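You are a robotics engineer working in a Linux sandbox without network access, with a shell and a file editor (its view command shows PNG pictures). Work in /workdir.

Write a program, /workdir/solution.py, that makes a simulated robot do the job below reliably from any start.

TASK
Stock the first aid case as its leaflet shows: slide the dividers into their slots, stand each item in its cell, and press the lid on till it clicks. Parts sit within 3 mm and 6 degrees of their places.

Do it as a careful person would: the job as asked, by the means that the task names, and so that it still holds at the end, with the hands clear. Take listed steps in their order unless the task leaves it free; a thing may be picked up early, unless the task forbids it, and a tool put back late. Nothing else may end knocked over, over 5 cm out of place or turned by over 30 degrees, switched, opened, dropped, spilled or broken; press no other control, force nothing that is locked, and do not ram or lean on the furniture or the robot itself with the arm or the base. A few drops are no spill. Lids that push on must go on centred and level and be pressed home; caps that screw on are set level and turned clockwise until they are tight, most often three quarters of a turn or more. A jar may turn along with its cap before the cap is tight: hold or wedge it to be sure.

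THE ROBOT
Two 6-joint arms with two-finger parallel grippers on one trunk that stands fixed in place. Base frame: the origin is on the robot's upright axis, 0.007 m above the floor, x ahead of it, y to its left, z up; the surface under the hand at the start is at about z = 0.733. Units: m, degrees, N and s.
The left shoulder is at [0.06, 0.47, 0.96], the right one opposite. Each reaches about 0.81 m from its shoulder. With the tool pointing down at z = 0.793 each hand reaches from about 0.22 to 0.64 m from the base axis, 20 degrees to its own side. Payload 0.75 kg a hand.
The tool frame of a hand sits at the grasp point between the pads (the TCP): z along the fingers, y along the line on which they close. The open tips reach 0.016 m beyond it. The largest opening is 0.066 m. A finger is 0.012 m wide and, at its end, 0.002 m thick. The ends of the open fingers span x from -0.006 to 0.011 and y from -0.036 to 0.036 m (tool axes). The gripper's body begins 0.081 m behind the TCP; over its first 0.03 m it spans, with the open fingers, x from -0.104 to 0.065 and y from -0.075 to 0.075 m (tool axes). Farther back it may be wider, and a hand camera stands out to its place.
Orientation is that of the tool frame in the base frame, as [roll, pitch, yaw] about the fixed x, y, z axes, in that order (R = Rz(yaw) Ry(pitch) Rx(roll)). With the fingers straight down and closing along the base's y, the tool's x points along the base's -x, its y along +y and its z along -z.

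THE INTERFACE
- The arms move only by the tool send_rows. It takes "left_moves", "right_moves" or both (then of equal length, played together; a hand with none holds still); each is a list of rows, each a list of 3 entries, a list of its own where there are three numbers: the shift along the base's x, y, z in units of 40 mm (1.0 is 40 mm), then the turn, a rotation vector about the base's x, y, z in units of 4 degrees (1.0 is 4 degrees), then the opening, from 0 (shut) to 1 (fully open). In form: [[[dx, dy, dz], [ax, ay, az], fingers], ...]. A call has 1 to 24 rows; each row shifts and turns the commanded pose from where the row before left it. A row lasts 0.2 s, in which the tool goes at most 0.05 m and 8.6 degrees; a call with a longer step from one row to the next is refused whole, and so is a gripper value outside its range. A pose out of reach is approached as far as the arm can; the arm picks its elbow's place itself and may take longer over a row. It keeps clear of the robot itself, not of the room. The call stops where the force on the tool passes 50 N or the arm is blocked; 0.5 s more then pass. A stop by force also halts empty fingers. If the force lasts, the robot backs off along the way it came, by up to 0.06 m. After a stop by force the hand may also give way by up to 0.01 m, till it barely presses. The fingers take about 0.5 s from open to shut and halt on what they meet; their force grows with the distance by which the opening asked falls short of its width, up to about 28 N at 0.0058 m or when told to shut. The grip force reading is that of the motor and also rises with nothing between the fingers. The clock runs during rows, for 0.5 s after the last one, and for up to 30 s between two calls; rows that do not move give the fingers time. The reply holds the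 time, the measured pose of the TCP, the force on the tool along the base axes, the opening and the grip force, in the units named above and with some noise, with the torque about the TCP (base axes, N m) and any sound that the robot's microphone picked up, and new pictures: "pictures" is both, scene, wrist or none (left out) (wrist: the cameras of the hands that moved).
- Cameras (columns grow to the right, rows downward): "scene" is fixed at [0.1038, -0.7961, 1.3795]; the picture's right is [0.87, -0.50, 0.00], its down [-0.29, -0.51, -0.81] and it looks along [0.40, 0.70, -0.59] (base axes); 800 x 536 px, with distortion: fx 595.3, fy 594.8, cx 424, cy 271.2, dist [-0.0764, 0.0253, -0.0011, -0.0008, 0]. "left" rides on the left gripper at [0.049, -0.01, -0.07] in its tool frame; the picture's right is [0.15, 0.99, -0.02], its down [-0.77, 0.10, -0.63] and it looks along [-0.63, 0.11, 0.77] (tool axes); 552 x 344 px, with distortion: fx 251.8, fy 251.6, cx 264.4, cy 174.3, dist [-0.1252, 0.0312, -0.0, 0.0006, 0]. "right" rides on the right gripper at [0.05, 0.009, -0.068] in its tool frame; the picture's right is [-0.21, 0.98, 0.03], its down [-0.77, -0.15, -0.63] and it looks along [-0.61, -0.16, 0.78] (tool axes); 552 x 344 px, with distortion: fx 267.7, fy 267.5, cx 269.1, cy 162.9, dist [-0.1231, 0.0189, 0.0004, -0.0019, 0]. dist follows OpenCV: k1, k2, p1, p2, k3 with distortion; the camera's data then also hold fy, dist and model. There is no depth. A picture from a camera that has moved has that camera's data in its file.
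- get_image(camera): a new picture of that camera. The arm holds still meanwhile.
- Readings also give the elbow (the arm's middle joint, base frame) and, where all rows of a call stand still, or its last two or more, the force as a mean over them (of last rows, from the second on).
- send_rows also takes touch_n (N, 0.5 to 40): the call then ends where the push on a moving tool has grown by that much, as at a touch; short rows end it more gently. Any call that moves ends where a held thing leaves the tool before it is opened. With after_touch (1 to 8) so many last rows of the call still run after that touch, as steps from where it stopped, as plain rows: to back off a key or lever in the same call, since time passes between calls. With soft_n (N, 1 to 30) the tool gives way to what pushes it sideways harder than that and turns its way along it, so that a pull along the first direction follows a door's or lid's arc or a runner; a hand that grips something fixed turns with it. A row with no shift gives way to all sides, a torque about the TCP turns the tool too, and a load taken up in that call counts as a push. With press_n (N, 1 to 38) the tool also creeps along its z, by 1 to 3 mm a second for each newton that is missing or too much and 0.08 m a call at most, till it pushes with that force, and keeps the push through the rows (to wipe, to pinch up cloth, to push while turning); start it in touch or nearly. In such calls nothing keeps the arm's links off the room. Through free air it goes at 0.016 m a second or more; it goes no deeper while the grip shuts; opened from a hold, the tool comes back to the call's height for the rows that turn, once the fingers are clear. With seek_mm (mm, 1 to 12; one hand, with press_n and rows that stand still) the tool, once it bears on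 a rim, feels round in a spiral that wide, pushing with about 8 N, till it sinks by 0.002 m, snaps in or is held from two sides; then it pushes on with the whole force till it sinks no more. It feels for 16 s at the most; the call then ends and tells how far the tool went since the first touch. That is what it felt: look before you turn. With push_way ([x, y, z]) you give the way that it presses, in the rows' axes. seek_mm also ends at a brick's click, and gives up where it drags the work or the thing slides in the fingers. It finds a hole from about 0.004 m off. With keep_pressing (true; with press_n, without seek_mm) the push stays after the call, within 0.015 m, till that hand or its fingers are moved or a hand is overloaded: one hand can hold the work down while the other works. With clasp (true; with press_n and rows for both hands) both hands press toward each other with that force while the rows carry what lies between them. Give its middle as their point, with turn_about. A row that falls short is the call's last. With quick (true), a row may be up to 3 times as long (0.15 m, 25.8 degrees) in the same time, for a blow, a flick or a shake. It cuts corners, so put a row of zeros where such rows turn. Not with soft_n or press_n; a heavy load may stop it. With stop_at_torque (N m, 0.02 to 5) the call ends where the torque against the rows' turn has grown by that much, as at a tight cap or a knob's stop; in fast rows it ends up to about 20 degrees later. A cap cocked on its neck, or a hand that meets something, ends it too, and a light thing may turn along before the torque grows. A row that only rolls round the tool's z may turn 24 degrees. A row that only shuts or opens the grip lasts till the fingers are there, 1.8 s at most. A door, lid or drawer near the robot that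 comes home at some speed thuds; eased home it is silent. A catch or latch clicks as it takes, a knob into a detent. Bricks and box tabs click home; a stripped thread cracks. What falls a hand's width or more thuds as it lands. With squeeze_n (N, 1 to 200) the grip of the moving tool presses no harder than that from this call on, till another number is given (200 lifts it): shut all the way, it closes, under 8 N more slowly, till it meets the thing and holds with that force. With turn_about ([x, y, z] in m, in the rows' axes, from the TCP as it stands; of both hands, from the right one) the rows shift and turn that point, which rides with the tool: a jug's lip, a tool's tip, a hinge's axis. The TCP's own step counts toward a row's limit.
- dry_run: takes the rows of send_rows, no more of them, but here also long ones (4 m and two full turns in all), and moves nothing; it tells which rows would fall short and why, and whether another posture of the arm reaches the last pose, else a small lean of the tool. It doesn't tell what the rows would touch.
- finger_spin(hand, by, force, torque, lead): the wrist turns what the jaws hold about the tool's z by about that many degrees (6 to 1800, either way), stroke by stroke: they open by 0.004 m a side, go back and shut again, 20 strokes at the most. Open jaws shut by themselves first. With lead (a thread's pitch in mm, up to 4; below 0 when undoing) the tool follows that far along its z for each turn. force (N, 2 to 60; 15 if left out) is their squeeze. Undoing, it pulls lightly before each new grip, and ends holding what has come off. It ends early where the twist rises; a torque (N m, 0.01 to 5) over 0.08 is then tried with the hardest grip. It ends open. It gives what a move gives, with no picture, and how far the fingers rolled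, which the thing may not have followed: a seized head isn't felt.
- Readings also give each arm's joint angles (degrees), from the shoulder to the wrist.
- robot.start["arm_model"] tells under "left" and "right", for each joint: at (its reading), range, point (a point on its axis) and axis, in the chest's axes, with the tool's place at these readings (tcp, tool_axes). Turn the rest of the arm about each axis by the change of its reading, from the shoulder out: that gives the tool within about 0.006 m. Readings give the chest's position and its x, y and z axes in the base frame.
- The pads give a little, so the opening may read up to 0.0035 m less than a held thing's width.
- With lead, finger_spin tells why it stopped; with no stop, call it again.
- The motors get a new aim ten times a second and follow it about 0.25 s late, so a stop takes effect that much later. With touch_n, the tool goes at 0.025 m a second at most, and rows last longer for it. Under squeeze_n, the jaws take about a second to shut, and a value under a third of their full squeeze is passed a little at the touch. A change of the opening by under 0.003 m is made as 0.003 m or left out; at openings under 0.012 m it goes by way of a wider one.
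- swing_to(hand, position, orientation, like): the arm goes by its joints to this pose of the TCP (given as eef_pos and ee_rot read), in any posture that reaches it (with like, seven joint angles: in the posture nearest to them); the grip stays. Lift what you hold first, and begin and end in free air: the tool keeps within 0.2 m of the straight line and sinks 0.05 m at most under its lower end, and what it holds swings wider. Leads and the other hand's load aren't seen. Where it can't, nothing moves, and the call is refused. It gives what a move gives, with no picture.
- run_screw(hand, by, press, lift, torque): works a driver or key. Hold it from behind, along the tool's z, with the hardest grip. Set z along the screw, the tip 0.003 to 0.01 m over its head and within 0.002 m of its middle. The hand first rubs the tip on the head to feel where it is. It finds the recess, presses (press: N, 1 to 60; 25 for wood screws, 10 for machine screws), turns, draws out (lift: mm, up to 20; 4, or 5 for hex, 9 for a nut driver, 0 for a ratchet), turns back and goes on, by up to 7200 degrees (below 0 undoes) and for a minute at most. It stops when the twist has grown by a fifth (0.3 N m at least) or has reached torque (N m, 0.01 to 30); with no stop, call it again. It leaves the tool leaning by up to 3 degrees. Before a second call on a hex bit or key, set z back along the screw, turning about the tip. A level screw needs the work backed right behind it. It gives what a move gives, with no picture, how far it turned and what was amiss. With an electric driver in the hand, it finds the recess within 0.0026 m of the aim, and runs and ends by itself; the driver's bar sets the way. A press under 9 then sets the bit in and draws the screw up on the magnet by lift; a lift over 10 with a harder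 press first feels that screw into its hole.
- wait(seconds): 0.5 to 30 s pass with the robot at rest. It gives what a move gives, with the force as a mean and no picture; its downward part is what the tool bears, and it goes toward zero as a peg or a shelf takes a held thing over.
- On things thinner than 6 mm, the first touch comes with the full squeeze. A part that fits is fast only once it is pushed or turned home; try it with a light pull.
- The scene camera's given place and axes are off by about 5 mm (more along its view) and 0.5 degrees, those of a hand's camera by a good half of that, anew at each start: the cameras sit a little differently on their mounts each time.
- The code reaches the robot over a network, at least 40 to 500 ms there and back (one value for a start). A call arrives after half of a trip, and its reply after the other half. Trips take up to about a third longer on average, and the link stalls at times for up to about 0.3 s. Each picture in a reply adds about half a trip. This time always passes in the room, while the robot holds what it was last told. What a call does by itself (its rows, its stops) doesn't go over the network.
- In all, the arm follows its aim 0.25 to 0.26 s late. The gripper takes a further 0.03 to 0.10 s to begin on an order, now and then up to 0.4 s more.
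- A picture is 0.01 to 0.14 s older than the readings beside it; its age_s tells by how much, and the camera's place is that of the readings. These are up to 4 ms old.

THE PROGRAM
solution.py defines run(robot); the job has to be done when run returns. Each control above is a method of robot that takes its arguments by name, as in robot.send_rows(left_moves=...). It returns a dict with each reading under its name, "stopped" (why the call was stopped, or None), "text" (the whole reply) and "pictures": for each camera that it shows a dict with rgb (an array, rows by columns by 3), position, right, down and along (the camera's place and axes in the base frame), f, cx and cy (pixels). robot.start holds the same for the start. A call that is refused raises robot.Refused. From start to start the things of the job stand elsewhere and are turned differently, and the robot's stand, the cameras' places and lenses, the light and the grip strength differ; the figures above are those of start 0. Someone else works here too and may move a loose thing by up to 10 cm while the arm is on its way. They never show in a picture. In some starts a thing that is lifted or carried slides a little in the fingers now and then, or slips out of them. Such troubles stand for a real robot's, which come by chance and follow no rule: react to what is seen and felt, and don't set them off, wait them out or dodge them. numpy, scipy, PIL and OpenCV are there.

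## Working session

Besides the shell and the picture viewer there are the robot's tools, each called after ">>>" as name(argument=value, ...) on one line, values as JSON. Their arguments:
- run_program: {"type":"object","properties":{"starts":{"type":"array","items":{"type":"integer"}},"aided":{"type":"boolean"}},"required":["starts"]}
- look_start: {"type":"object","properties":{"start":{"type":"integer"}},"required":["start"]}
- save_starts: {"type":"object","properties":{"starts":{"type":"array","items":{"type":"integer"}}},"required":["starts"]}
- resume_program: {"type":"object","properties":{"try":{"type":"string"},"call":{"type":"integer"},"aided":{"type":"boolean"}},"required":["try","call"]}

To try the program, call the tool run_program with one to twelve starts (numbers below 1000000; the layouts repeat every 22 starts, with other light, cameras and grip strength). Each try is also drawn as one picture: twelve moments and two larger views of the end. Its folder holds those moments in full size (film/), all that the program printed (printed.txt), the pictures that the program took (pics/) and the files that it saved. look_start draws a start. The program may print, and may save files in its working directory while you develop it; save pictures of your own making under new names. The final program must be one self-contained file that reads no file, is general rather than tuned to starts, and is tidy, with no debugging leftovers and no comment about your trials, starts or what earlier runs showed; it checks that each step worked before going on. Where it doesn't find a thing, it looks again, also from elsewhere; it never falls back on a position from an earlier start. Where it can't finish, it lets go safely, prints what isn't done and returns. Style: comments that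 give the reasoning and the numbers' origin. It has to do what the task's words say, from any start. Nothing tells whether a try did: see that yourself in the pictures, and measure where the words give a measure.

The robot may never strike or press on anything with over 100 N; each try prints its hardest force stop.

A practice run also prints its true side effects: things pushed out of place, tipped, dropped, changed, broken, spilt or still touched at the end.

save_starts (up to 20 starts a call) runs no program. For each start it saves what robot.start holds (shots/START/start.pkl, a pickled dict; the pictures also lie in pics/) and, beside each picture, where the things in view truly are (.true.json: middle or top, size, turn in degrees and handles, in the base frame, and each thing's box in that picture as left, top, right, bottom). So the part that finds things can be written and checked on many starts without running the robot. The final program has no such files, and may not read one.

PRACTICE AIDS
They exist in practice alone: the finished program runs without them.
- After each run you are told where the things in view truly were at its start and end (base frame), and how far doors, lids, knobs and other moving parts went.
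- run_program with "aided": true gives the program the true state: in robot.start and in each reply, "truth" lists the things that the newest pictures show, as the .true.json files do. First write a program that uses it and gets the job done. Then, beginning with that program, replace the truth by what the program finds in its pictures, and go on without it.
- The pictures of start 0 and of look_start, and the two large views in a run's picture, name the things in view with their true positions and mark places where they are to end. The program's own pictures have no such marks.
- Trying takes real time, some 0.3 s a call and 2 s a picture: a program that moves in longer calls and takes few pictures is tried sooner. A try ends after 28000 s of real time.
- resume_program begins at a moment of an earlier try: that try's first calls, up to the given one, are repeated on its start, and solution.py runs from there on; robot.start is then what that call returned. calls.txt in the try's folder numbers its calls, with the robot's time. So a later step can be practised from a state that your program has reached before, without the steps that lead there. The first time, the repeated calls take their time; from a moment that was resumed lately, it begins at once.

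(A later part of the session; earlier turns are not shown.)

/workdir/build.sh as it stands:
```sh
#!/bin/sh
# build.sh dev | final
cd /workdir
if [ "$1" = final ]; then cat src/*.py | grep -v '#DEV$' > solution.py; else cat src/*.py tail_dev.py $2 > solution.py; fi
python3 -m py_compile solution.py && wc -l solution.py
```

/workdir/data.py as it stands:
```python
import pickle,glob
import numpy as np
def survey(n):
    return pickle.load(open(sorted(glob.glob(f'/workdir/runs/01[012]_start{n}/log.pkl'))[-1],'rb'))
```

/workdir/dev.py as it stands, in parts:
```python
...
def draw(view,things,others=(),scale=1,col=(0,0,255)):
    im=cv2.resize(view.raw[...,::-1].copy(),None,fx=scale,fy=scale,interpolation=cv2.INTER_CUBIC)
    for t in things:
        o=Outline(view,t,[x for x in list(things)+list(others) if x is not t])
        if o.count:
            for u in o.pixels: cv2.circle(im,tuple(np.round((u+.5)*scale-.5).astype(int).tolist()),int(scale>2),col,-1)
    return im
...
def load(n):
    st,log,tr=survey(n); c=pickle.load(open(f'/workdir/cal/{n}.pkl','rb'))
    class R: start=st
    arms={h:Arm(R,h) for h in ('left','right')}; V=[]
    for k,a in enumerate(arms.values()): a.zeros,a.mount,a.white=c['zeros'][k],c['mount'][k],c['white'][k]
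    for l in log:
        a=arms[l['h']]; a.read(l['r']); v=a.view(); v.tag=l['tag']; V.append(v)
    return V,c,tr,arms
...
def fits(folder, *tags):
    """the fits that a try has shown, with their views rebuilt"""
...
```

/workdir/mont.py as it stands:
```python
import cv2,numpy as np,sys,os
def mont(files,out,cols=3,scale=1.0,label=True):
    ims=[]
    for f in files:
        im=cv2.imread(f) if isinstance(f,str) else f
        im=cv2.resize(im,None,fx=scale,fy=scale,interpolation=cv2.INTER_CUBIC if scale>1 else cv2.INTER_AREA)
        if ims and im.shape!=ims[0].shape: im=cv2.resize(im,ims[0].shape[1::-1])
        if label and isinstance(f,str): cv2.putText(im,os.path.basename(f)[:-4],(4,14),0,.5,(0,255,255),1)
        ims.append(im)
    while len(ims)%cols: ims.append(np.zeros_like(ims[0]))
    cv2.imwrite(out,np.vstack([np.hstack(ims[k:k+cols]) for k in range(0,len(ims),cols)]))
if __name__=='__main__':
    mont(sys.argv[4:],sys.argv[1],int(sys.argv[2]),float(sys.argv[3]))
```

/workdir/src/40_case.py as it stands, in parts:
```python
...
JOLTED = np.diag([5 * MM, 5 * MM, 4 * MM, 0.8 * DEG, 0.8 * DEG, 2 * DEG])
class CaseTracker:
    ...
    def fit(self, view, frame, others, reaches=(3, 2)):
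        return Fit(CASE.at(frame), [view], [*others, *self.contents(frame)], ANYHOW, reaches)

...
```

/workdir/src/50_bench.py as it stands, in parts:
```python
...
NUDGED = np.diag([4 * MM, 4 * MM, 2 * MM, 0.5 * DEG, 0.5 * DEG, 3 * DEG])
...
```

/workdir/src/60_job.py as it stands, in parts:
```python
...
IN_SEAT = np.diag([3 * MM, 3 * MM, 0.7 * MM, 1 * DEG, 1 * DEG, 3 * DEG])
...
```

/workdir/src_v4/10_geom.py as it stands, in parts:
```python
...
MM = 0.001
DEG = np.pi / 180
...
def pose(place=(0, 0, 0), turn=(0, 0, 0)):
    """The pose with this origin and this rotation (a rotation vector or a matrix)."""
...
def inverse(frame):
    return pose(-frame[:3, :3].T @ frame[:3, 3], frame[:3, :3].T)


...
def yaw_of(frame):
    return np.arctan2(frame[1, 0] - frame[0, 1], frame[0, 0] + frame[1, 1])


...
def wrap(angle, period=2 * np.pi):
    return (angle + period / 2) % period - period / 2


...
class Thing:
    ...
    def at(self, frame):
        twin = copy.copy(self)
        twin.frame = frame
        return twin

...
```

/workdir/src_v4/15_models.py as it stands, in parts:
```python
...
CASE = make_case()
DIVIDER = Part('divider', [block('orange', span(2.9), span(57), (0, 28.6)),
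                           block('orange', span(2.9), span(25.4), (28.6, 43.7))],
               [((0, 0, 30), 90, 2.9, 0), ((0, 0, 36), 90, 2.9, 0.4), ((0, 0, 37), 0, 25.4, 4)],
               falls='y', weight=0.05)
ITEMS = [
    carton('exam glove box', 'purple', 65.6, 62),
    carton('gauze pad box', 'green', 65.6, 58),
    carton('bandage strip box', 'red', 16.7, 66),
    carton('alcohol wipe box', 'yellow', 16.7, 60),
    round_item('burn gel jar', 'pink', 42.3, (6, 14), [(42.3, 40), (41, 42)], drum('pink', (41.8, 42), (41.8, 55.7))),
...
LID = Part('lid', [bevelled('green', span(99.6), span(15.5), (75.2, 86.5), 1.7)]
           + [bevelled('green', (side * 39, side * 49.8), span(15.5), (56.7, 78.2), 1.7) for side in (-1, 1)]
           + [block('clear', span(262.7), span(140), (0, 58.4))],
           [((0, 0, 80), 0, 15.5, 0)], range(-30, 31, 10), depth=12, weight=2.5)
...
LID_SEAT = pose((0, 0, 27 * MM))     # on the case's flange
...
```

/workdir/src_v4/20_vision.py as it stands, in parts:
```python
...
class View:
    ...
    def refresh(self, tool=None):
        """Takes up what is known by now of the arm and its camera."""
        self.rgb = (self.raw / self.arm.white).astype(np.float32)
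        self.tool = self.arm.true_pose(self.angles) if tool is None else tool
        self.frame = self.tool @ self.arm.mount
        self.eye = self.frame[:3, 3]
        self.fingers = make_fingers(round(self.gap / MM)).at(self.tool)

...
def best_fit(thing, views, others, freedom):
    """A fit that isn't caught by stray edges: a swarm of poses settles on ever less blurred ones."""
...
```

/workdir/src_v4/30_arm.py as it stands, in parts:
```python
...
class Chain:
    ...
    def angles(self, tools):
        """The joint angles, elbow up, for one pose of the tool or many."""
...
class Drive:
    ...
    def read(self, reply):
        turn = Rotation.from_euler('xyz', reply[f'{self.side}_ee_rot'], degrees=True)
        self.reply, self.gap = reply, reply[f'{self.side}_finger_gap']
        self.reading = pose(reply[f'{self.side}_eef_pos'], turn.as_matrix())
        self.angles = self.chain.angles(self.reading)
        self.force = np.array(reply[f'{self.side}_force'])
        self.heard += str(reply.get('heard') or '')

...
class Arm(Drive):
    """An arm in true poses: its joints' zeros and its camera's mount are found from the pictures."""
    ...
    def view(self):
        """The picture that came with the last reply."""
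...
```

```bash
cd /workdir && cat > t_after.py <<'E'
"""fits through the lid, in the two last views of dev tries"""
from dev import *
import types
np.set_printoptions(precision=1)
ims=[]
for fo in sorted(f.split('/')[1] for a in sys.argv[1:] for f in glob.glob(f'runs/{a}*/fits.pkl')):
    F=pickle.load(open(f'runs/{fo}/fits.pkl','rb')); st,R=pickle.load(open(f'runs/{fo}/replies.pkl','rb'))
    last=[f for f in F if f['views'][0]['side']=='right' and f['name']=='case'][-1]; d=last['views'][0]
    final=[f for f in F if f['name']=='case'][-1]
    class Rb: start=st
    arm=Arm(Rb,'right'); arm.mount,arm.white=d['mount'],d['white']
    arm.read(R[last['call']-1][2]); arm.zeros=arm.chain.angles(d['tool'])-arm.angles
    names='exam iodine cotton cold alcohol eye burn bandage gauze elastic'.split(); xs=(-87.5,-25,25,75,112.5,-100,-50,-12.5,37.5,100)
    seats=[next(i for i in ITEMS if i.name.startswith(n)).squeezed.at(pose(np.array([x,35.1 if k<5 else -35.1,6])*MM)) for k,(n,x) in enumerate(zip(names,xs))]
    divs=[DIVIDER.at(pose(np.array([x,y,6])*MM)) for x,y in [(x,35.1) for x in (-50,0,50,100)]+[(x,-35.1) for x in (-75,-25,0,75)]]
    V=[]; inside=seats+divs+[LID.sign.at(LID_SEAT)]; sup=[]
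    for n,k,r in R[-3:]:
        if 'right' not in r['pictures']: continue
        r['pictures']['right']['rgb']=cv2.imdecode(r['pictures']['right']['rgb'],1); arm.read(r); v=arm.view()
        c=final['frame']
        for fr in (JOLTED,NUDGED): fit=best_fit(CASE.at(c),[v],[t.at(c@t.frame) for t in inside],fr); c=fit.thing.frame
        sup.append(fit.support); v.refresh(inverse(c)@v.tool); V.append(v)
    out=''; got=[]
    for s in seats[2:5]+seats[8:]:
        f=best_fit(s,V,[CASE.at(np.eye(4))]+[t for t in inside if t is not s],IN_SEAT); got.append(f.thing)
        out+=' %s%s s%.2f'%(s.name[:3],np.r_[(f.thing.middle-s.middle)[:2]/MM,wrap(yaw_of(f.thing.frame),np.pi)/DEG],f.support)
    print(fo,np.array(sup),out); ims+=[draw(v,got,inside[:2]+inside[5:8]+inside[10:],1.4) for v in V]
cv2.imwrite('/tmp/after.png',np.vstack([np.hstack(ims[:2]),np.hstack(ims[2:4])]))
E
python3 t_after.py 061 2>&1 | tail
```

```text
061_start312 [0.7 0.6]  cot[ 0.6  0.6 -0.3] s0.42 col[-1.2  0.3 -0.7] s0.56 alc[-0.9  0.8 -0.3] s0.80 gau[ 0.  -0.2  0.6] s0.76 ela[-1.1 -0.9  2.3] s0.54
061_start313 [0.7 0.6]  cot[ 0.9  0.2 -0.3] s0.35 col[0.7 0.  1.8] s0.42 alc[-1.1  0.4 -0.9] s0.47 gau[-2.4 -3.7 -1.1] s0.56 ela[ 0.2 -1.8  2.6] s0.32
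061_start314 [0.7 0.7]  cot[ 1.3 -0.3  0.2] s0.53 col[ 0.5 -0.6  0.3] s0.63 alc[-0.1  0.1 -0.5] s0.79 gau[0. 0. 0.] s0.00 ela[-3.4 -0.8  0.4] s0.46
061_start315 [0.6 0.6]  cot[-0.  -0.8  0.5] s0.53 col[ 0.  -0.4  0.1] s0.56 alc[-1.  -0.4 -0. ] s0.80 gau[0.6 0.8 0.1] s0.79 ela[0.1 2.8 0.3] s0.48
061_start316 [0.5 0.5]  cot[-0.9  1.4 -1. ] s0.61 col[-2.2  0.1 -0.5] s0.48 alc[-0.7 -0.3  0.7] s0.75 gau[0. 0. 0.] s0.00 ela[-1.6  2.3  3.4] s0.42
061_start323 [0.6 0.8]  cot[ 1.6  0.4 -0.1] s0.43 col[1.2 0.3 0.9] s0.61 alc[-0.3 -0.4 -0.5] s0.88 gau[1.2 0.5 0.3] s0.74 ela[-0.1  1.2  7.2] s0.70
```

View /tmp/after.png

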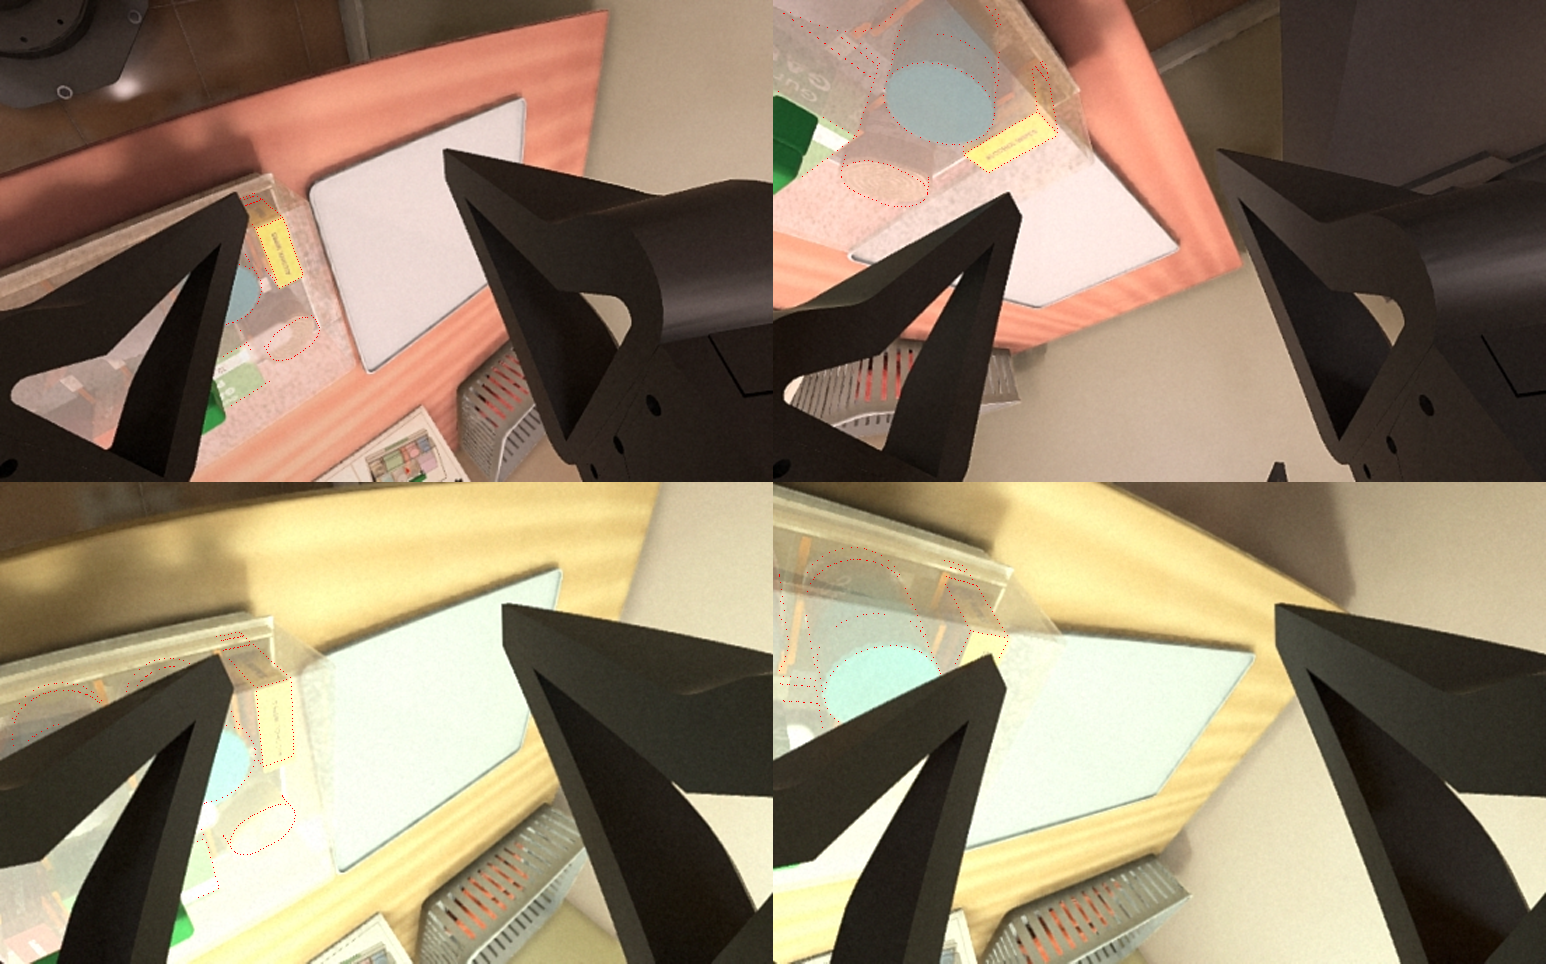

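```bash
cd /workdir && for f in runs/0[3-6]*/printed.txt; do s=$(grep -h "slipped" $f | sed 's/Trying again, as the //; s/ has slipped.*//' | sort | uniq -c | tr -s ' ' | tr '\n' ','); [ -n "$s" ] && echo "$(echo $f | cut -d/ -f2) $s $(grep -h 'Not done\|is stocked' $f | cut -c1-70)"; done; echo; grep -L "is stocked" runs/04[5-9]*/printed.txt runs/05*/printed.txt runs/061*/printed.txt | while read f; do echo "$(echo $f | cut -d/ -f2) $(grep -h 'Not done' $f | cut -c1-90)"; done; ls -d runs/04[5-9]* runs/05* runs/061* | wc -l
```

```text
030_start62  1 cotton ball jar, Not done, as the lid would not go into its place. Still to be put in p
030_start71  1 cold spray can, The case is stocked and its lid has clicked home.
045_start111  1 eye wash bottle, The case is stocked and its lid has clicked home.
045_start91  1 eye wash bottle, The case is stocked and its lid has clicked home.
045_start93  1 gauze pad box, The case is stocked and its lid has clicked home.
047_start161  1 iodine bottle, The case is stocked and its lid has clicked home.
047_start163  1 cold spray can, The case is stocked and its lid has clicked home.
048_start167  1 cotton ball jar, The case is stocked and its lid has clicked home.
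048_start170  1 burn gel jar, The case is stocked and its lid has clicked home.
048_start171  1 alcohol wipe box, The case is stocked and its lid has clicked home.
050_start205  1 eye wash bottle, The case is stocked and its lid has clicked home.
050_start207  1 alcohol wipe box, Not done, as the alcohol wipe box would not go into its place. Still t
050_start209  2 elastic bandage, Not done, as the elastic bandage would not go into its place. Still to
054_start176  1 iodine bottle, The case is stocked and its lid has clicked home.
059_start219  2 cotton ball jar, The case is stocked and its lid has clicked home.
061_start312  3 burn gel jar, The case is stocked and its lid has clicked home.
061_start316  1 exam glove box, The case is stocked and its lid has clicked home.

046_start150 Not done, as the elastic bandage would not go into its place. Still to be put in place: el
050_start207 Not done, as the alcohol wipe box would not go into its place. Still to be put in place: a
050_start209 Not done, as the elastic bandage would not go into its place. Still to be put in place: el
052_start179 Not done, as stop. Still to be put in place: iodine bottle, cotton ball jar, cold spray ca
052_start182 Not done, as stop. Still to be put in place: iodine bottle, cotton ball jar, cold spray ca
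052_start183 Not done, as stop. Still to be put in place: iodine bottle, cotton ball jar, cold spray ca
052_start184 Not done, as stop. Still to be put in place: iodine bottle, cotton ball jar, cold spray ca
052_start185 Not done, as stop. Still to be put in place: iodine bottle, cotton ball jar, cold spray ca
052_start186 Not done, as stop. Still to be put in place: iodine bottle, cotton ball jar, cold spray ca
93
```

```bash
cd /workdir && awk '$1>=384 && $1<=446' runs/061_start312/log.txt | grep -v "fit case\|surprise\|feel\|settle\|SHORT\|fit tray" | cut -c1-175 | head -70
```

```text
384       lower [ 0.7 -0.3  1.8 -0.2 -0.1  0.2]
384    weight 0.15
387    fit after (-99.2 -35.7 5.9 y-150.1 t0.6) s0.65 c0.83 n140
387    SEAT eye wash bottle [ 0.6 -0.3 -0.1 -0.5 -0.4 -0.1] s0.65 c0.83
387    truth eye wash bottle [-100.4  -35.8   40. ] tilt 0 yaw -49 mine [-99.4 -35.4  39.8] tilt 0.6 yaw 29.9
388    fit after (-99.5 -35.4 5.7 y-150.8 t0.2) s0.64 c0.84 n292
388    SEAT eye wash bottle [ 0.4 -0.3 -0.3 -0.1 -0.2 -0.8] s0.64 c0.84
388    truth eye wash bottle [-100.4  -35.8   40. ] tilt 0 yaw -49 mine [-99.6 -35.4  39.6] tilt 0.2 yaw 29.2
388 CHECKPOINT 4 cpu 105
388 take burn gel jar left (343.1 237.2 747.9 y-59.9 t0.0) cost 0.8 tip [ 0.  0. 37.] axis [  8.7   0.  -99.6]
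389    fit before (343.6 238.0 749.4 y-0.7 t0.2) s0.74 c0.99 n149
389    shift [ 0.5  0.8  1.4 -0.2  0.  -0.8]
391    fit before (343.7 238.2 749.3 y-0.2 t0.1) s0.75 c0.99 n139
391    shift [ 0.2  0.1 -0.1  0.   0.   0.5]
394    gap 41.2 7.4
395 STOPPED stopped in row 6 (left hand): the held thing left the tool; the commanded pose is now the measured one
397 MISHAP the burn gel jar has slipped from the fingers
397 CHECKPOINT 4 cpu 106
399 SEARCH ['burn gel jar'] [348.  234.  882.6]
402    fit burn gel jar (344.5 235.9 747.5 y-0.3 t0.0) s0.81 c1.00 n320
402 take burn gel jar left (344.5 235.9 747.5 y-105.3 t0.0) cost 0.9 tip [ 0.  0. 37.] axis [ 17.4   0.  -98.5]
403    fit before (344.6 237.7 749.1 y-0.3 t0.2) s0.81 c0.99 n149
403    shift [ 0.1  1.8  1.6 -0.2  0.   0.1]
405    fit before (344.7 237.3 749.1 y-0.3 t0.3) s0.76 c0.99 n147
405    shift [ 0.1 -0.4 -0.  -0.   0.  -0. ]
408    gap 41.0 7.3
410 STOPPED stopped in row 8 (left hand): the held thing left the tool; the commanded pose is now the measured one
410 TEXT heard: thud
412 MISHAP the burn gel jar has slipped from the fingers
412 CHECKPOINT 4 cpu 111
412 SEARCH ['burn gel jar'] [330.9 138.7 926.6]
415    fit burn gel jar (370.6 236.4 747.8 y1.1 t0.0) s0.75 c1.00 n186
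415 take burn gel jar left (370.6 236.4 747.8 y31.1 t0.0) cost 0.9 tip [ 0.  0. 37.] axis [-17.4   0.  -98.5]
416    fit before (370.0 236.2 749.7 y1.2 t0.1) s0.85 c1.00 n124
416    shift [-0.6 -0.2  1.9 -0.1 -0.   0. ]
418    fit before (369.9 236.5 749.5 y1.2 t0.1) s0.79 c1.00 n100
418    shift [-0.1  0.3 -0.2 -0.   0.   0. ]
421    gap 40.9 9.1
423 STOPPED stopped in row 5 (left hand): the held thing left the tool; the commanded pose is now the measured one
425 MISHAP the burn gel jar has slipped from the fingers
425 CHECKPOINT 4 cpu 114
425 SEARCH ['burn gel jar'] [375.8 239.4 924. ]
428    fit burn gel jar (374.8 239.7 747.3 y2.8 t0.0) s0.77 c1.00 n311
428 take burn gel jar left (374.8 239.7 747.3 y-27.2 t0.0) cost 1.0 tip [ 0.  0. 37.] axis [ 17.4   0.  -98.5]
429    fit before (373.7 241.0 748.9 y2.3 t0.2) s0.76 c0.99 n140
429    shift [-1.   1.2  1.6 -0.1 -0.2 -0.4]
431    fit before (373.8 240.8 749.1 y1.6 t0.2) s0.76 c0.99 n141
431    shift [ 0.1 -0.2  0.2 -0.   0.  -0.7]
434    gap 41.2 8.3
436    fit held (355.9 38.7 844.1 y-121.2 t0.4) s0.73 c0.99 n155
436    in hand [ 0.2 -0.2 -0.  -0.2 -0.5 -0. ]
437    fit held (395.2 -0.1 832.4 y-121.1 t0.1) s0.75 c0.99 n153
437    in hand [-0.   0.1 -0.   0.1 -0.  -0.1]
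437    fit near (361.2 50.3 745.7 y88.9 t0.2) s0.70 c0.83 n121
437    truth burn gel jar [-50.4 -34.9 116. ] tilt 0 yaw -67 mine [-49.8 -34.5 114.7] tilt 0.3 yaw -30.0
441    fit held (396.5 -0.2 767.0 y-120.9 t0.3) s0.73 c0.98 n127
441    in hand [-0.  -0.1  0.1 -0.1 -0.1 -0.1]
441    fit near (361.2 50.6 745.0 y88.7 t0.3) s0.57 c0.92 n128
441    truth burn gel jar [-50.4 -36.9  50. ] tilt 0 yaw -66 mine [-50.  -36.3  50. ] tilt 0.0 yaw -29.6
442       lower [ 0.5 -0.5  2.3 -0.3 -0.2 -0.1]
442    weight 0.15
445    fit after (-50.8 -35.7 6.4 y150.4 t0.3) s0.75 c0.89 n117
445    SEAT burn gel jar [-0.7 -0.7  0.4  0.2  0.2  0.4] s0.75 c0.89
445    truth burn gel jar [-51.4 -35.9  34. ] tilt 0 yaw -67 mine [-50.7 -35.8  34.3] tilt 0.3 yaw -29.6
446    fit after (-50.8 -35.8 6.0 y150.4 t0.5) s0.77 c0.91 n230
446    SEAT burn gel jar [-0.7 -0.8  0.   0.3  0.3  0.4] s0.77 c0.91
446    truth burn gel jar [-51.4 -35.9  34. ] tilt 0 yaw -67 mine [-50.7 -35.9  33.9] tilt 0.5 yaw -29.6
446 CHECKPOINT 3 cpu 120
446 take bandage strip box left (538.1 250.5 747.5 y-94.5 t0.6) cost 0.6 tip [ 0.  0. 37.] axis [  8.7   0.  -99.6]
```

```bash
cd /workdir; ./build.sh dev
```

```text
2297 solution.py
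```

>>> run_program(starts=[327,328,329,330,331,332,333], aided=true)

```text
start 327: the program ran to its end; ended at 1197 s after 497 calls; force stops 0; side effects: none; picture: runs/062_start327/film.png
truly, at the start (base frame, m): first aid case middle [0.494, 0.007, 0.752], turned -103.0 degrees; case divider middle [0.327, -0.185, 0.76], turned 82.0 degrees; case divider middle [0.304, -0.275, 0.76], turned 80.0 degrees; case divider middle [0.281, -0.335, 0.76], turned -93.0 degrees; case divider middle [0.28, -0.402, 0.76], turned 89.0 degrees; case divider middle [0.381, -0.224, 0.76], turned 92.0 degrees; case divider middle [0.379, -0.262, 0.76], turned 70.0 degrees; case divider middle [0.358, -0.319, 0.76], turned 103.0 degrees; case divider middle [0.368, -0.377, 0.76], turned 64.0 degrees; eye wash bottle middle [0.516, 0.419, 0.772], turned -37.0 degrees; burn gel jar middle [0.488, 0.332, 0.766], turned -74.0 degrees; bandage strip box middle [0.558, 0.193, 0.771], turned 82.0 degrees; gauze pad box middle [0.577, 0.266, 0.767], turned 62.0 degrees; elastic bandage middle [0.446, 0.415, 0.765]; exam glove box middle [0.599, 0.414, 0.769], turned -21.0 degrees; iodine bottle middle [0.508, 0.268, 0.773], turned -35.0 degrees
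truly, at the end (base frame, m): first aid case middle [0.433, -0.014, 0.752], turned -43.0 degrees; case divider middle [0.421, 0.046, 0.762], turned 136.0 degrees; case divider middle [0.457, 0.011, 0.762], turned 136.0 degrees; case divider middle [0.409, -0.039, 0.762], turned -43.0 degrees; case divider middle [0.464, -0.091, 0.762], turned 137.0 degrees; case divider middle [0.354, 0.012, 0.762], turned 137.0 degrees; case divider middle [0.53, -0.058, 0.762], turned -43.0 degrees; case divider middle [0.391, -0.022, 0.762], turned 137.0 degrees; case divider middle [0.494, -0.023, 0.762], turned 137.0 degrees; eye wash bottle middle [0.336, 0.028, 0.774], turned -80.0 degrees; burn gel jar middle [0.373, -0.006, 0.768], turned -68.0 degrees; bandage strip box middle [0.399, -0.031, 0.773], turned 137.0 degrees; gauze pad box middle [0.437, -0.065, 0.769], turned -43.0 degrees; elastic bandage middle [0.439, 0.028, 0.767]; exam glove box middle [0.393, 0.072, 0.771], turned -43.0 degrees; iodine bottle middle [0.482, -0.109, 0.775], turned -122.0 degrees
The case is stocked and its lid has clicked home.
calls 497 cpu 107

start 328: the program ran to its end; ended at 1344 s after 507 calls; force stops 0; side effects: none; picture: runs/062_start328/film.png
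truly, at the start (base frame, m): first aid case middle [0.505, 0.036, 0.761], turned -103.0 degrees; case divider middle [0.34, -0.186, 0.769], turned 89.0 degrees; case divider middle [0.33, -0.206, 0.769], turned 91.0 degrees; case divider middle [0.313, -0.309, 0.769], turned 71.0 degrees; case divider middle [0.312, -0.327, 0.769], turned 74.0 degrees; case divider middle [0.408, -0.18, 0.769], turned 83.0 degrees; case divider middle [0.404, -0.247, 0.769], turned 83.0 degrees; case divider middle [0.409, -0.284, 0.769], turned 93.0 degrees; case divider middle [0.374, -0.381, 0.769], turned 66.0 degrees; eye wash bottle middle [0.451, 0.457, 0.781], turned -174.0 degrees; burn gel jar middle [0.367, 0.352, 0.775], turned -12.0 degrees; bandage strip box middle [0.509, 0.266, 0.78], turned 91.0 degrees; gauze pad box middle [0.51, 0.347, 0.776], turned 42.0 degrees; elastic bandage middle [0.422, 0.31, 0.774]; exam glove box middle [0.519, 0.446, 0.778], turned -93.0 degrees; iodine bottle middle [0.427, 0.371, 0.782], turned -175.0 degrees
truly, at the end (base frame, m): first aid case middle [0.398, 0.047, 0.761], turned 54.0 degrees; case divider middle [0.413, 0.006, 0.771], turned -126.0 degrees; case divider middle [0.383, -0.033, 0.771], turned -126.0 degrees; case divider middle [0.427, 0.027, 0.771], turned -126.0 degrees; case divider middle [0.47, 0.087, 0.771], turned -126.0 degrees; case divider middle [0.34, 0.028, 0.771], turned -126.0 degrees; case divider middle [0.37, 0.068, 0.771], turned -126.0 degrees; case divider middle [0.428, 0.149, 0.771], turned -126.0 degrees; case divider middle [0.399, 0.108, 0.771], turned -126.0 degrees; eye wash bottle middle [0.369, -0.055, 0.783], turned 133.0 degrees; burn gel jar middle [0.398, -0.014, 0.777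], turned 72.0 degrees; bandage strip box middle [0.419, 0.017, 0.782], turned -126.0 degrees; gauze pad box middle [0.449, 0.057, 0.778], turned -126.0 degrees; elastic bandage middle [0.483, 0.11, 0.776]; exam glove box middle [0.318, -0.004, 0.78], turned 54.0 degrees; iodine bottle middle [0.355, 0.048, 0.784], turned 87.0 degrees
Trying again, as the cotton ball jar is not where it was.
The case is stocked and its lid has clicked home.
calls 507 cpu 122

start 329: the program ran to its end; ended at 1155 s after 480 calls; force stops 0; side effects: none; picture: runs/062_start329/film.png
truly, at the start (base frame, m): first aid case middle [0.478, 0.18, 0.764], turned -90.0 degrees; case divider middle [0.358, -0.052, 0.772], turned 97.0 degrees; case divider middle [0.381, -0.098, 0.772], turned -71.0 degrees; case divider middle [0.362, -0.164, 0.772], turned 83.0 degrees; case divider middle [0.383, -0.242, 0.772], turned -83.0 degrees; case divider middle [0.425, -0.043, 0.772], turned 99.0 degrees; case divider middle [0.434, -0.106, 0.772], turned 97.0 degrees; case divider middle [0.444, -0.18, 0.772], turned 107.0 degrees; case divider middle [0.453, -0.245, 0.772], turned 108.0 degrees; eye wash bottle middle [0.28, 0.399, 0.784], turned -25.0 degrees; burn gel jar middle [0.263, 0.456, 0.778], turned 57.0 degrees; bandage strip box middle [0.366, 0.36, 0.783], turned -82.0 degrees; gauze pad box middle [0.431, 0.562, 0.779], turned -135.0 degrees; elastic bandage middle [0.263, 0.519, 0.777]; exam glove box middle [0.447, 0.496, 0.781], turned -152.0 degrees; iodine bottle middle [0.371, 0.505, 0.785], turned -86.0 degrees
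truly, at the end (base frame, m): first aid case middle [0.373, 0.091, 0.764], turned 10.0 degrees; case divider middle [0.318, 0.117, 0.774], turned 10.0 degrees; case divider middle [0.466, 0.143, 0.774], turned 10.0 degrees; case divider middle [0.416, 0.135, 0.774], turned -170.0 degrees; case divider middle [0.379, 0.057, 0.774], turned 10.0 degrees; case divider middle [0.367, 0.126, 0.774], turned -170.0 degrees; case divider middle [0.305, 0.044, 0.774], turned -170.0 degrees; case divider middle [0.355, 0.052, 0.774], turned -170.0 degrees; case divider middle [0.453, 0.07, 0.774], turned -170.0 degrees; eye wash bottle middle [0.281, 0.04, 0.786], turned 31.0 degrees; burn gel jar middle [0.331, 0.048, 0.78], turned 54.0 degrees; bandage strip box middle [0.367, 0.054, 0.785], turned 10.0 degrees; gauze pad box middle [0.417, 0.064, 0.781], turned -170.0 degrees; elastic bandage middle [0.478, 0.074, 0.778]; exam glove box middle [0.281, 0.111, 0.783], turned -170.0 degrees; iodine bottle middle [0.344, 0.121, 0.787], turned -14.0 degrees
Trying again, as the cotton ball jar is not where it was.
The case is stocked and its lid has clicked home.
calls 480 cpu 115

start 330: the program ran to its end; ended at 1412 s after 513 calls; force stops 0; side effects: none; picture: runs/062_start330/film.png
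truly, at the start (base frame, m): first aid case middle [0.492, 0.014, 0.751], turned -85.0 degrees; case divider middle [0.328, -0.207, 0.759], turned -82.0 degrees; case divider middle [0.338, -0.269, 0.759], turned 93.0 degrees; case divider middle [0.34, -0.345, 0.759], turned 95.0 degrees; case divider middle [0.345, -0.409, 0.759], turned -87.0 degrees; case divider middle [0.397, -0.212, 0.759], turned 95.0 degrees; case divider middle [0.409, -0.285, 0.759], turned 99.0 degrees; case divider middle [0.382, -0.327, 0.759], turned 91.0 degrees; case divider middle [0.413, -0.404, 0.759], turned 95.0 degrees; eye wash bottle middle [0.325, 0.208, 0.77], turned -135.0 degrees; burn gel jar middle [0.336, 0.39, 0.764], turned 94.0 degrees; bandage strip box middle [0.482, 0.225, 0.769], turned -83.0 degrees; gauze pad box middle [0.456, 0.418, 0.765], turned -165.0 degrees; elastic bandage middle [0.407, 0.246, 0.764]; exam glove box middle [0.476, 0.319, 0.767], turned 62.0 degrees; iodine bottle middle [0.388, 0.347, 0.771], turned -101.0 degrees
truly, at the end (base frame, m): first aid case middle [0.415, -0.001, 0.751], turned -40.0 degrees; case divider middle [0.437, 0.025, 0.761], turned -40.0 degrees; case divider middle [0.475, -0.007, 0.761], turned 140.0 degrees; case divider middle [0.449, -0.076, 0.761], turned 140.0 degrees; case divider middle [0.373, -0.011, 0.761], turned -41.0 degrees; case divider middle [0.4, 0.058, 0.761], turned 139.0 degrees; case divider middle [0.514, -0.04, 0.761], turned 140.0 degrees; case divider middle [0.392, -0.027, 0.761], turned 140.0 degrees; case divider middle [0.335, 0.021, 0.761], turned 139.0 degrees; eye wash bottle middle [0.317, 0.036, 0.773], turned -145.0 degrees; burn gel jar middle [0.354, 0.004, 0.767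], turned 39.0 degrees; bandage strip box middle [0.383, -0.019, 0.772], turned -40.0 degrees; gauze pad box middle [0.42, -0.051, 0.768], turned 140.0 degrees; elastic bandage middle [0.467, -0.091, 0.766]; exam glove box middle [0.37, 0.083, 0.77], turned -40.0 degrees; iodine bottle middle [0.418, 0.04, 0.774], turned -82.0 degrees
The case is stocked and its lid has clicked home.
calls 513 cpu 108

start 331: the program ran to its end; ended at 1088 s after 339 calls; force stops 0; side effects: none; picture: runs/062_start331/film.png
truly, at the start (base frame, m): first aid case middle [0.57, 0.122, 0.762], turned -92.0 degrees; case divider middle [0.451, -0.14, 0.77], turned 96.0 degrees; case divider middle [0.449, -0.166, 0.77], turned 86.0 degrees; case divider middle [0.461, -0.231, 0.77], turned 91.0 degrees; case divider middle [0.454, -0.275, 0.77], turned 107.0 degrees; case divider middle [0.497, -0.115, 0.77], turned 76.0 degrees; case divider middle [0.525, -0.19, 0.77], turned 96.0 degrees; case divider middle [0.517, -0.25, 0.77], turned 99.0 degrees; case divider middle [0.509, -0.313, 0.77], turned 77.0 degrees; eye wash bottle middle [0.414, 0.307, 0.782], turned 93.0 degrees; burn gel jar middle [0.464, 0.512, 0.776], turned 8.0 degrees; bandage strip box middle [0.59, 0.335, 0.781], turned 110.0 degrees; gauze pad box middle [0.579, 0.403, 0.777], turned -169.0 degrees; elastic bandage middle [0.48, 0.444, 0.775]; exam glove box middle [0.551, 0.527, 0.779], turned 168.0 degrees; iodine bottle middle [0.483, 0.375, 0.783], turned 132.0 degrees
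truly, at the end (base frame, m): first aid case middle [0.501, 0.094, 0.762], turned -25.0 degrees; case divider middle [0.451, -0.132, 0.754], turned 92.0 degrees; case divider middle [0.449, -0.147, 0.754], turned 92.0 degrees; case divider middle [0.471, 0.147, 0.772], turned 155.0 degrees; case divider middle [0.464, 0.073, 0.772], turned -25.0 degrees; case divider middle [0.561, 0.104, 0.772], turned 155.0 degrees; case divider middle [0.516, 0.125, 0.772], turned 155.0 degrees; case divider middle [0.419, 0.095, 0.772], turned 155.0 degrees; case divider middle [0.606, 0.082, 0.772], turned 155.0 degrees; eye wash bottle middle [0.414, 0.307, 0.782], turned 93.0 degrees; burn gel jar middle [0.464, 0.512, 0.776], turned 8.0 degrees; bandage strip box middle [0.59, 0.335, 0.781], turned 110.0 degrees; gauze pad box middle [0.579, 0.403, 0.777], turned -169.0 degrees; elastic bandage middle [0.48, 0.444, 0.775]; exam glove box middle [0.551, 0.527, 0.779], turned 168.0 degrees; iodine bottle middle [0.483, 0.375, 0.783], turned 132.0 degrees
Trying again, as the divider is not where it was.
Trying again, as the fingers missed the divider.
Trying again, as the divider is not where it was.
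Trying again, as the divider is not where it was.
Trying again, as the fingers missed the divider.
Trying again, as no grip takes the divider to its place.
Trying again, as no grip takes the divider to its place.
Trying again, as the divider is not where it was.
Trying again, as the fingers missed the divider.
Trying again, as no grip takes the divider to its place.
Trying again, as the divider is not where it was.
Trying again, as the fingers met something at the divider.
Not done, as the divider would not go into its place. Still to be put in place: divider, divider, elastic bandage, exam glove box, iodine bottle, cotton ball jar, cold spray can, alcohol wipe box, eye wash bottle, burn gel jar, bandage strip box, gauze pad box, lid.
calls 339 cpu 255

start 332: the program ran to its end; ended at 1326 s after 526 calls; force stops 0; side effects: none; picture: runs/062_start332/film.png
truly, at the start (base frame, m): first aid case middle [0.566, 0.146, 0.768], turned -77.0 degrees; case divider middle [0.454, -0.133, 0.776], turned 89.0 degrees; case divider middle [0.454, -0.171, 0.776], turned 95.0 degrees; case divider middle [0.488, -0.215, 0.776], turned 114.0 degrees; case divider middle [0.516, -0.286, 0.776], turned 108.0 degrees; case divider middle [0.518, -0.094, 0.776], turned -72.0 degrees; case divider middle [0.531, -0.154, 0.776], turned 90.0 degrees; case divider middle [0.553, -0.203, 0.776], turned 112.0 degrees; case divider middle [0.574, -0.303, 0.776], turned 122.0 degrees; eye wash bottle middle [0.41, 0.566, 0.787], turned 116.0 degrees; burn gel jar middle [0.331, 0.521, 0.781], turned 116.0 degrees; bandage strip box middle [0.518, 0.387, 0.786], turned -88.0 degrees; gauze pad box middle [0.475, 0.563, 0.782], turned -104.0 degrees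; elastic bandage middle [0.41, 0.472, 0.78]; exam glove box middle [0.51, 0.474, 0.784], turned -51.0 degrees; iodine bottle middle [0.347, 0.458, 0.788], turned 177.0 degrees
truly, at the end (base frame, m): first aid case middle [0.454, 0.052, 0.768], turned 15.0 degrees; case divider middle [0.397, 0.072, 0.778], turned -165.0 degrees; case divider middle [0.494, 0.099, 0.778], turned -165.0 degrees; case divider middle [0.463, 0.018, 0.778], turned -165.0 degrees; case divider middle [0.535, 0.038, 0.778], turned -165.0 degrees; case divider middle [0.542, 0.112, 0.778], turned 15.0 degrees; case divider middle [0.445, 0.085, 0.778], turned -165.0 degrees; case divider middle [0.391, -0.002, 0.778], turned -165.0 degrees; case divider middle [0.439, 0.011, 0.778], turned -165.0 degrees; eye wash bottle middle [0.366, -0.009, 0.79], turned 88.0 degrees; burn gel jar middle [0.415, 0.004, 0.784], turned -18.0 degrees; bandage strip box middle [0.452, 0.015, 0.789], turned -165.0 degrees; gauze pad box middle [0.5, 0.028, 0.785], turned 15.0 degrees; elastic bandage middle [0.559, 0.046, 0.783]; exam glove box middle [0.36, 0.062, 0.787], turned 15.0 degrees; iodine bottle middle [0.422, 0.079, 0.791], turned -119.0 degrees
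Trying again, as the burn gel jar is not where it was.
The case is stocked and its lid has clicked home.
calls 526 cpu 108

start 333: the program ran to its end; ended at 1394 s after 495 calls; force stops 0; side effects: none; picture: runs/062_start333/film.png
truly, at the start (base frame, m): first aid case middle [0.529, -0.022, 0.752], turned -96.0 degrees; case divider middle [0.317, -0.186, 0.76], turned -114.0 degrees; case divider middle [0.324, -0.26, 0.76], turned 84.0 degrees; case divider middle [0.288, -0.316, 0.76], turned 72.0 degrees; case divider middle [0.288, -0.412, 0.76], turned 90.0 degrees; case divider middle [0.385, -0.241, 0.76], turned 64.0 degrees; case divider middle [0.362, -0.296, 0.76], turned 86.0 degrees; case divider middle [0.356, -0.323, 0.76], turned 82.0 degrees; case divider middle [0.349, -0.429, 0.76], turned 84.0 degrees; eye wash bottle middle [0.484, 0.331, 0.772], turned 137.0 degrees; burn gel jar middle [0.498, 0.217, 0.766], turned 123.0 degrees; bandage strip box middle [0.452, 0.187, 0.771], turned -98.0 degrees; gauze pad box middle [0.585, 0.349, 0.767], turned -8.0 degrees; elastic bandage middle [0.419, 0.377, 0.765]; exam glove box middle [0.58, 0.273, 0.769], turned -51.0 degrees; iodine bottle middle [0.52, 0.397, 0.773], turned 93.0 degrees
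truly, at the end (base frame, m): first aid case middle [0.354, 0.023, 0.752], turned 83.0 degrees; case divider middle [0.322, 0.028, 0.782], turned 82.0 degrees; case divider middle [0.379, -0.055, 0.762], turned -97.0 degrees; case divider middle [0.327, 0.078, 0.762], turned -97.0 degrees; case divider middle [0.333, 0.127, 0.762], turned 83.0 degrees; case divider middle [0.386, -0.006, 0.762], turned -97.0 degrees; case divider middle [0.39, 0.019, 0.762], turned 83.0 degrees; case divider middle [0.399, 0.093, 0.762], turned -97.0 degrees; case divider middle [0.314, -0.021, 0.762], turned -97.0 degrees; eye wash bottle middle [0.377, -0.081, 0.774], turned -108.0 degrees; burn gel jar middle [0.383, -0.031, 0.768], turned 159.0 degrees; bandage strip box middle [0.388, 0.007, 0.773], turned -98.0 degrees; gauze pad box middle [0.394, 0.056, 0.769], turned -98.0 degrees; elastic bandage middle [0.403, 0.118, 0.767]; exam glove box middle [0.308, -0.058, 0.771], turned -97.0 degrees; iodine bottle middle [0.316, 0.003, 0.775], turned 24.0 degrees
Trying again, as the eye wash bottle is not where it was.
The case is stocked and its lid has clicked home.
calls 495 cpu 135
```

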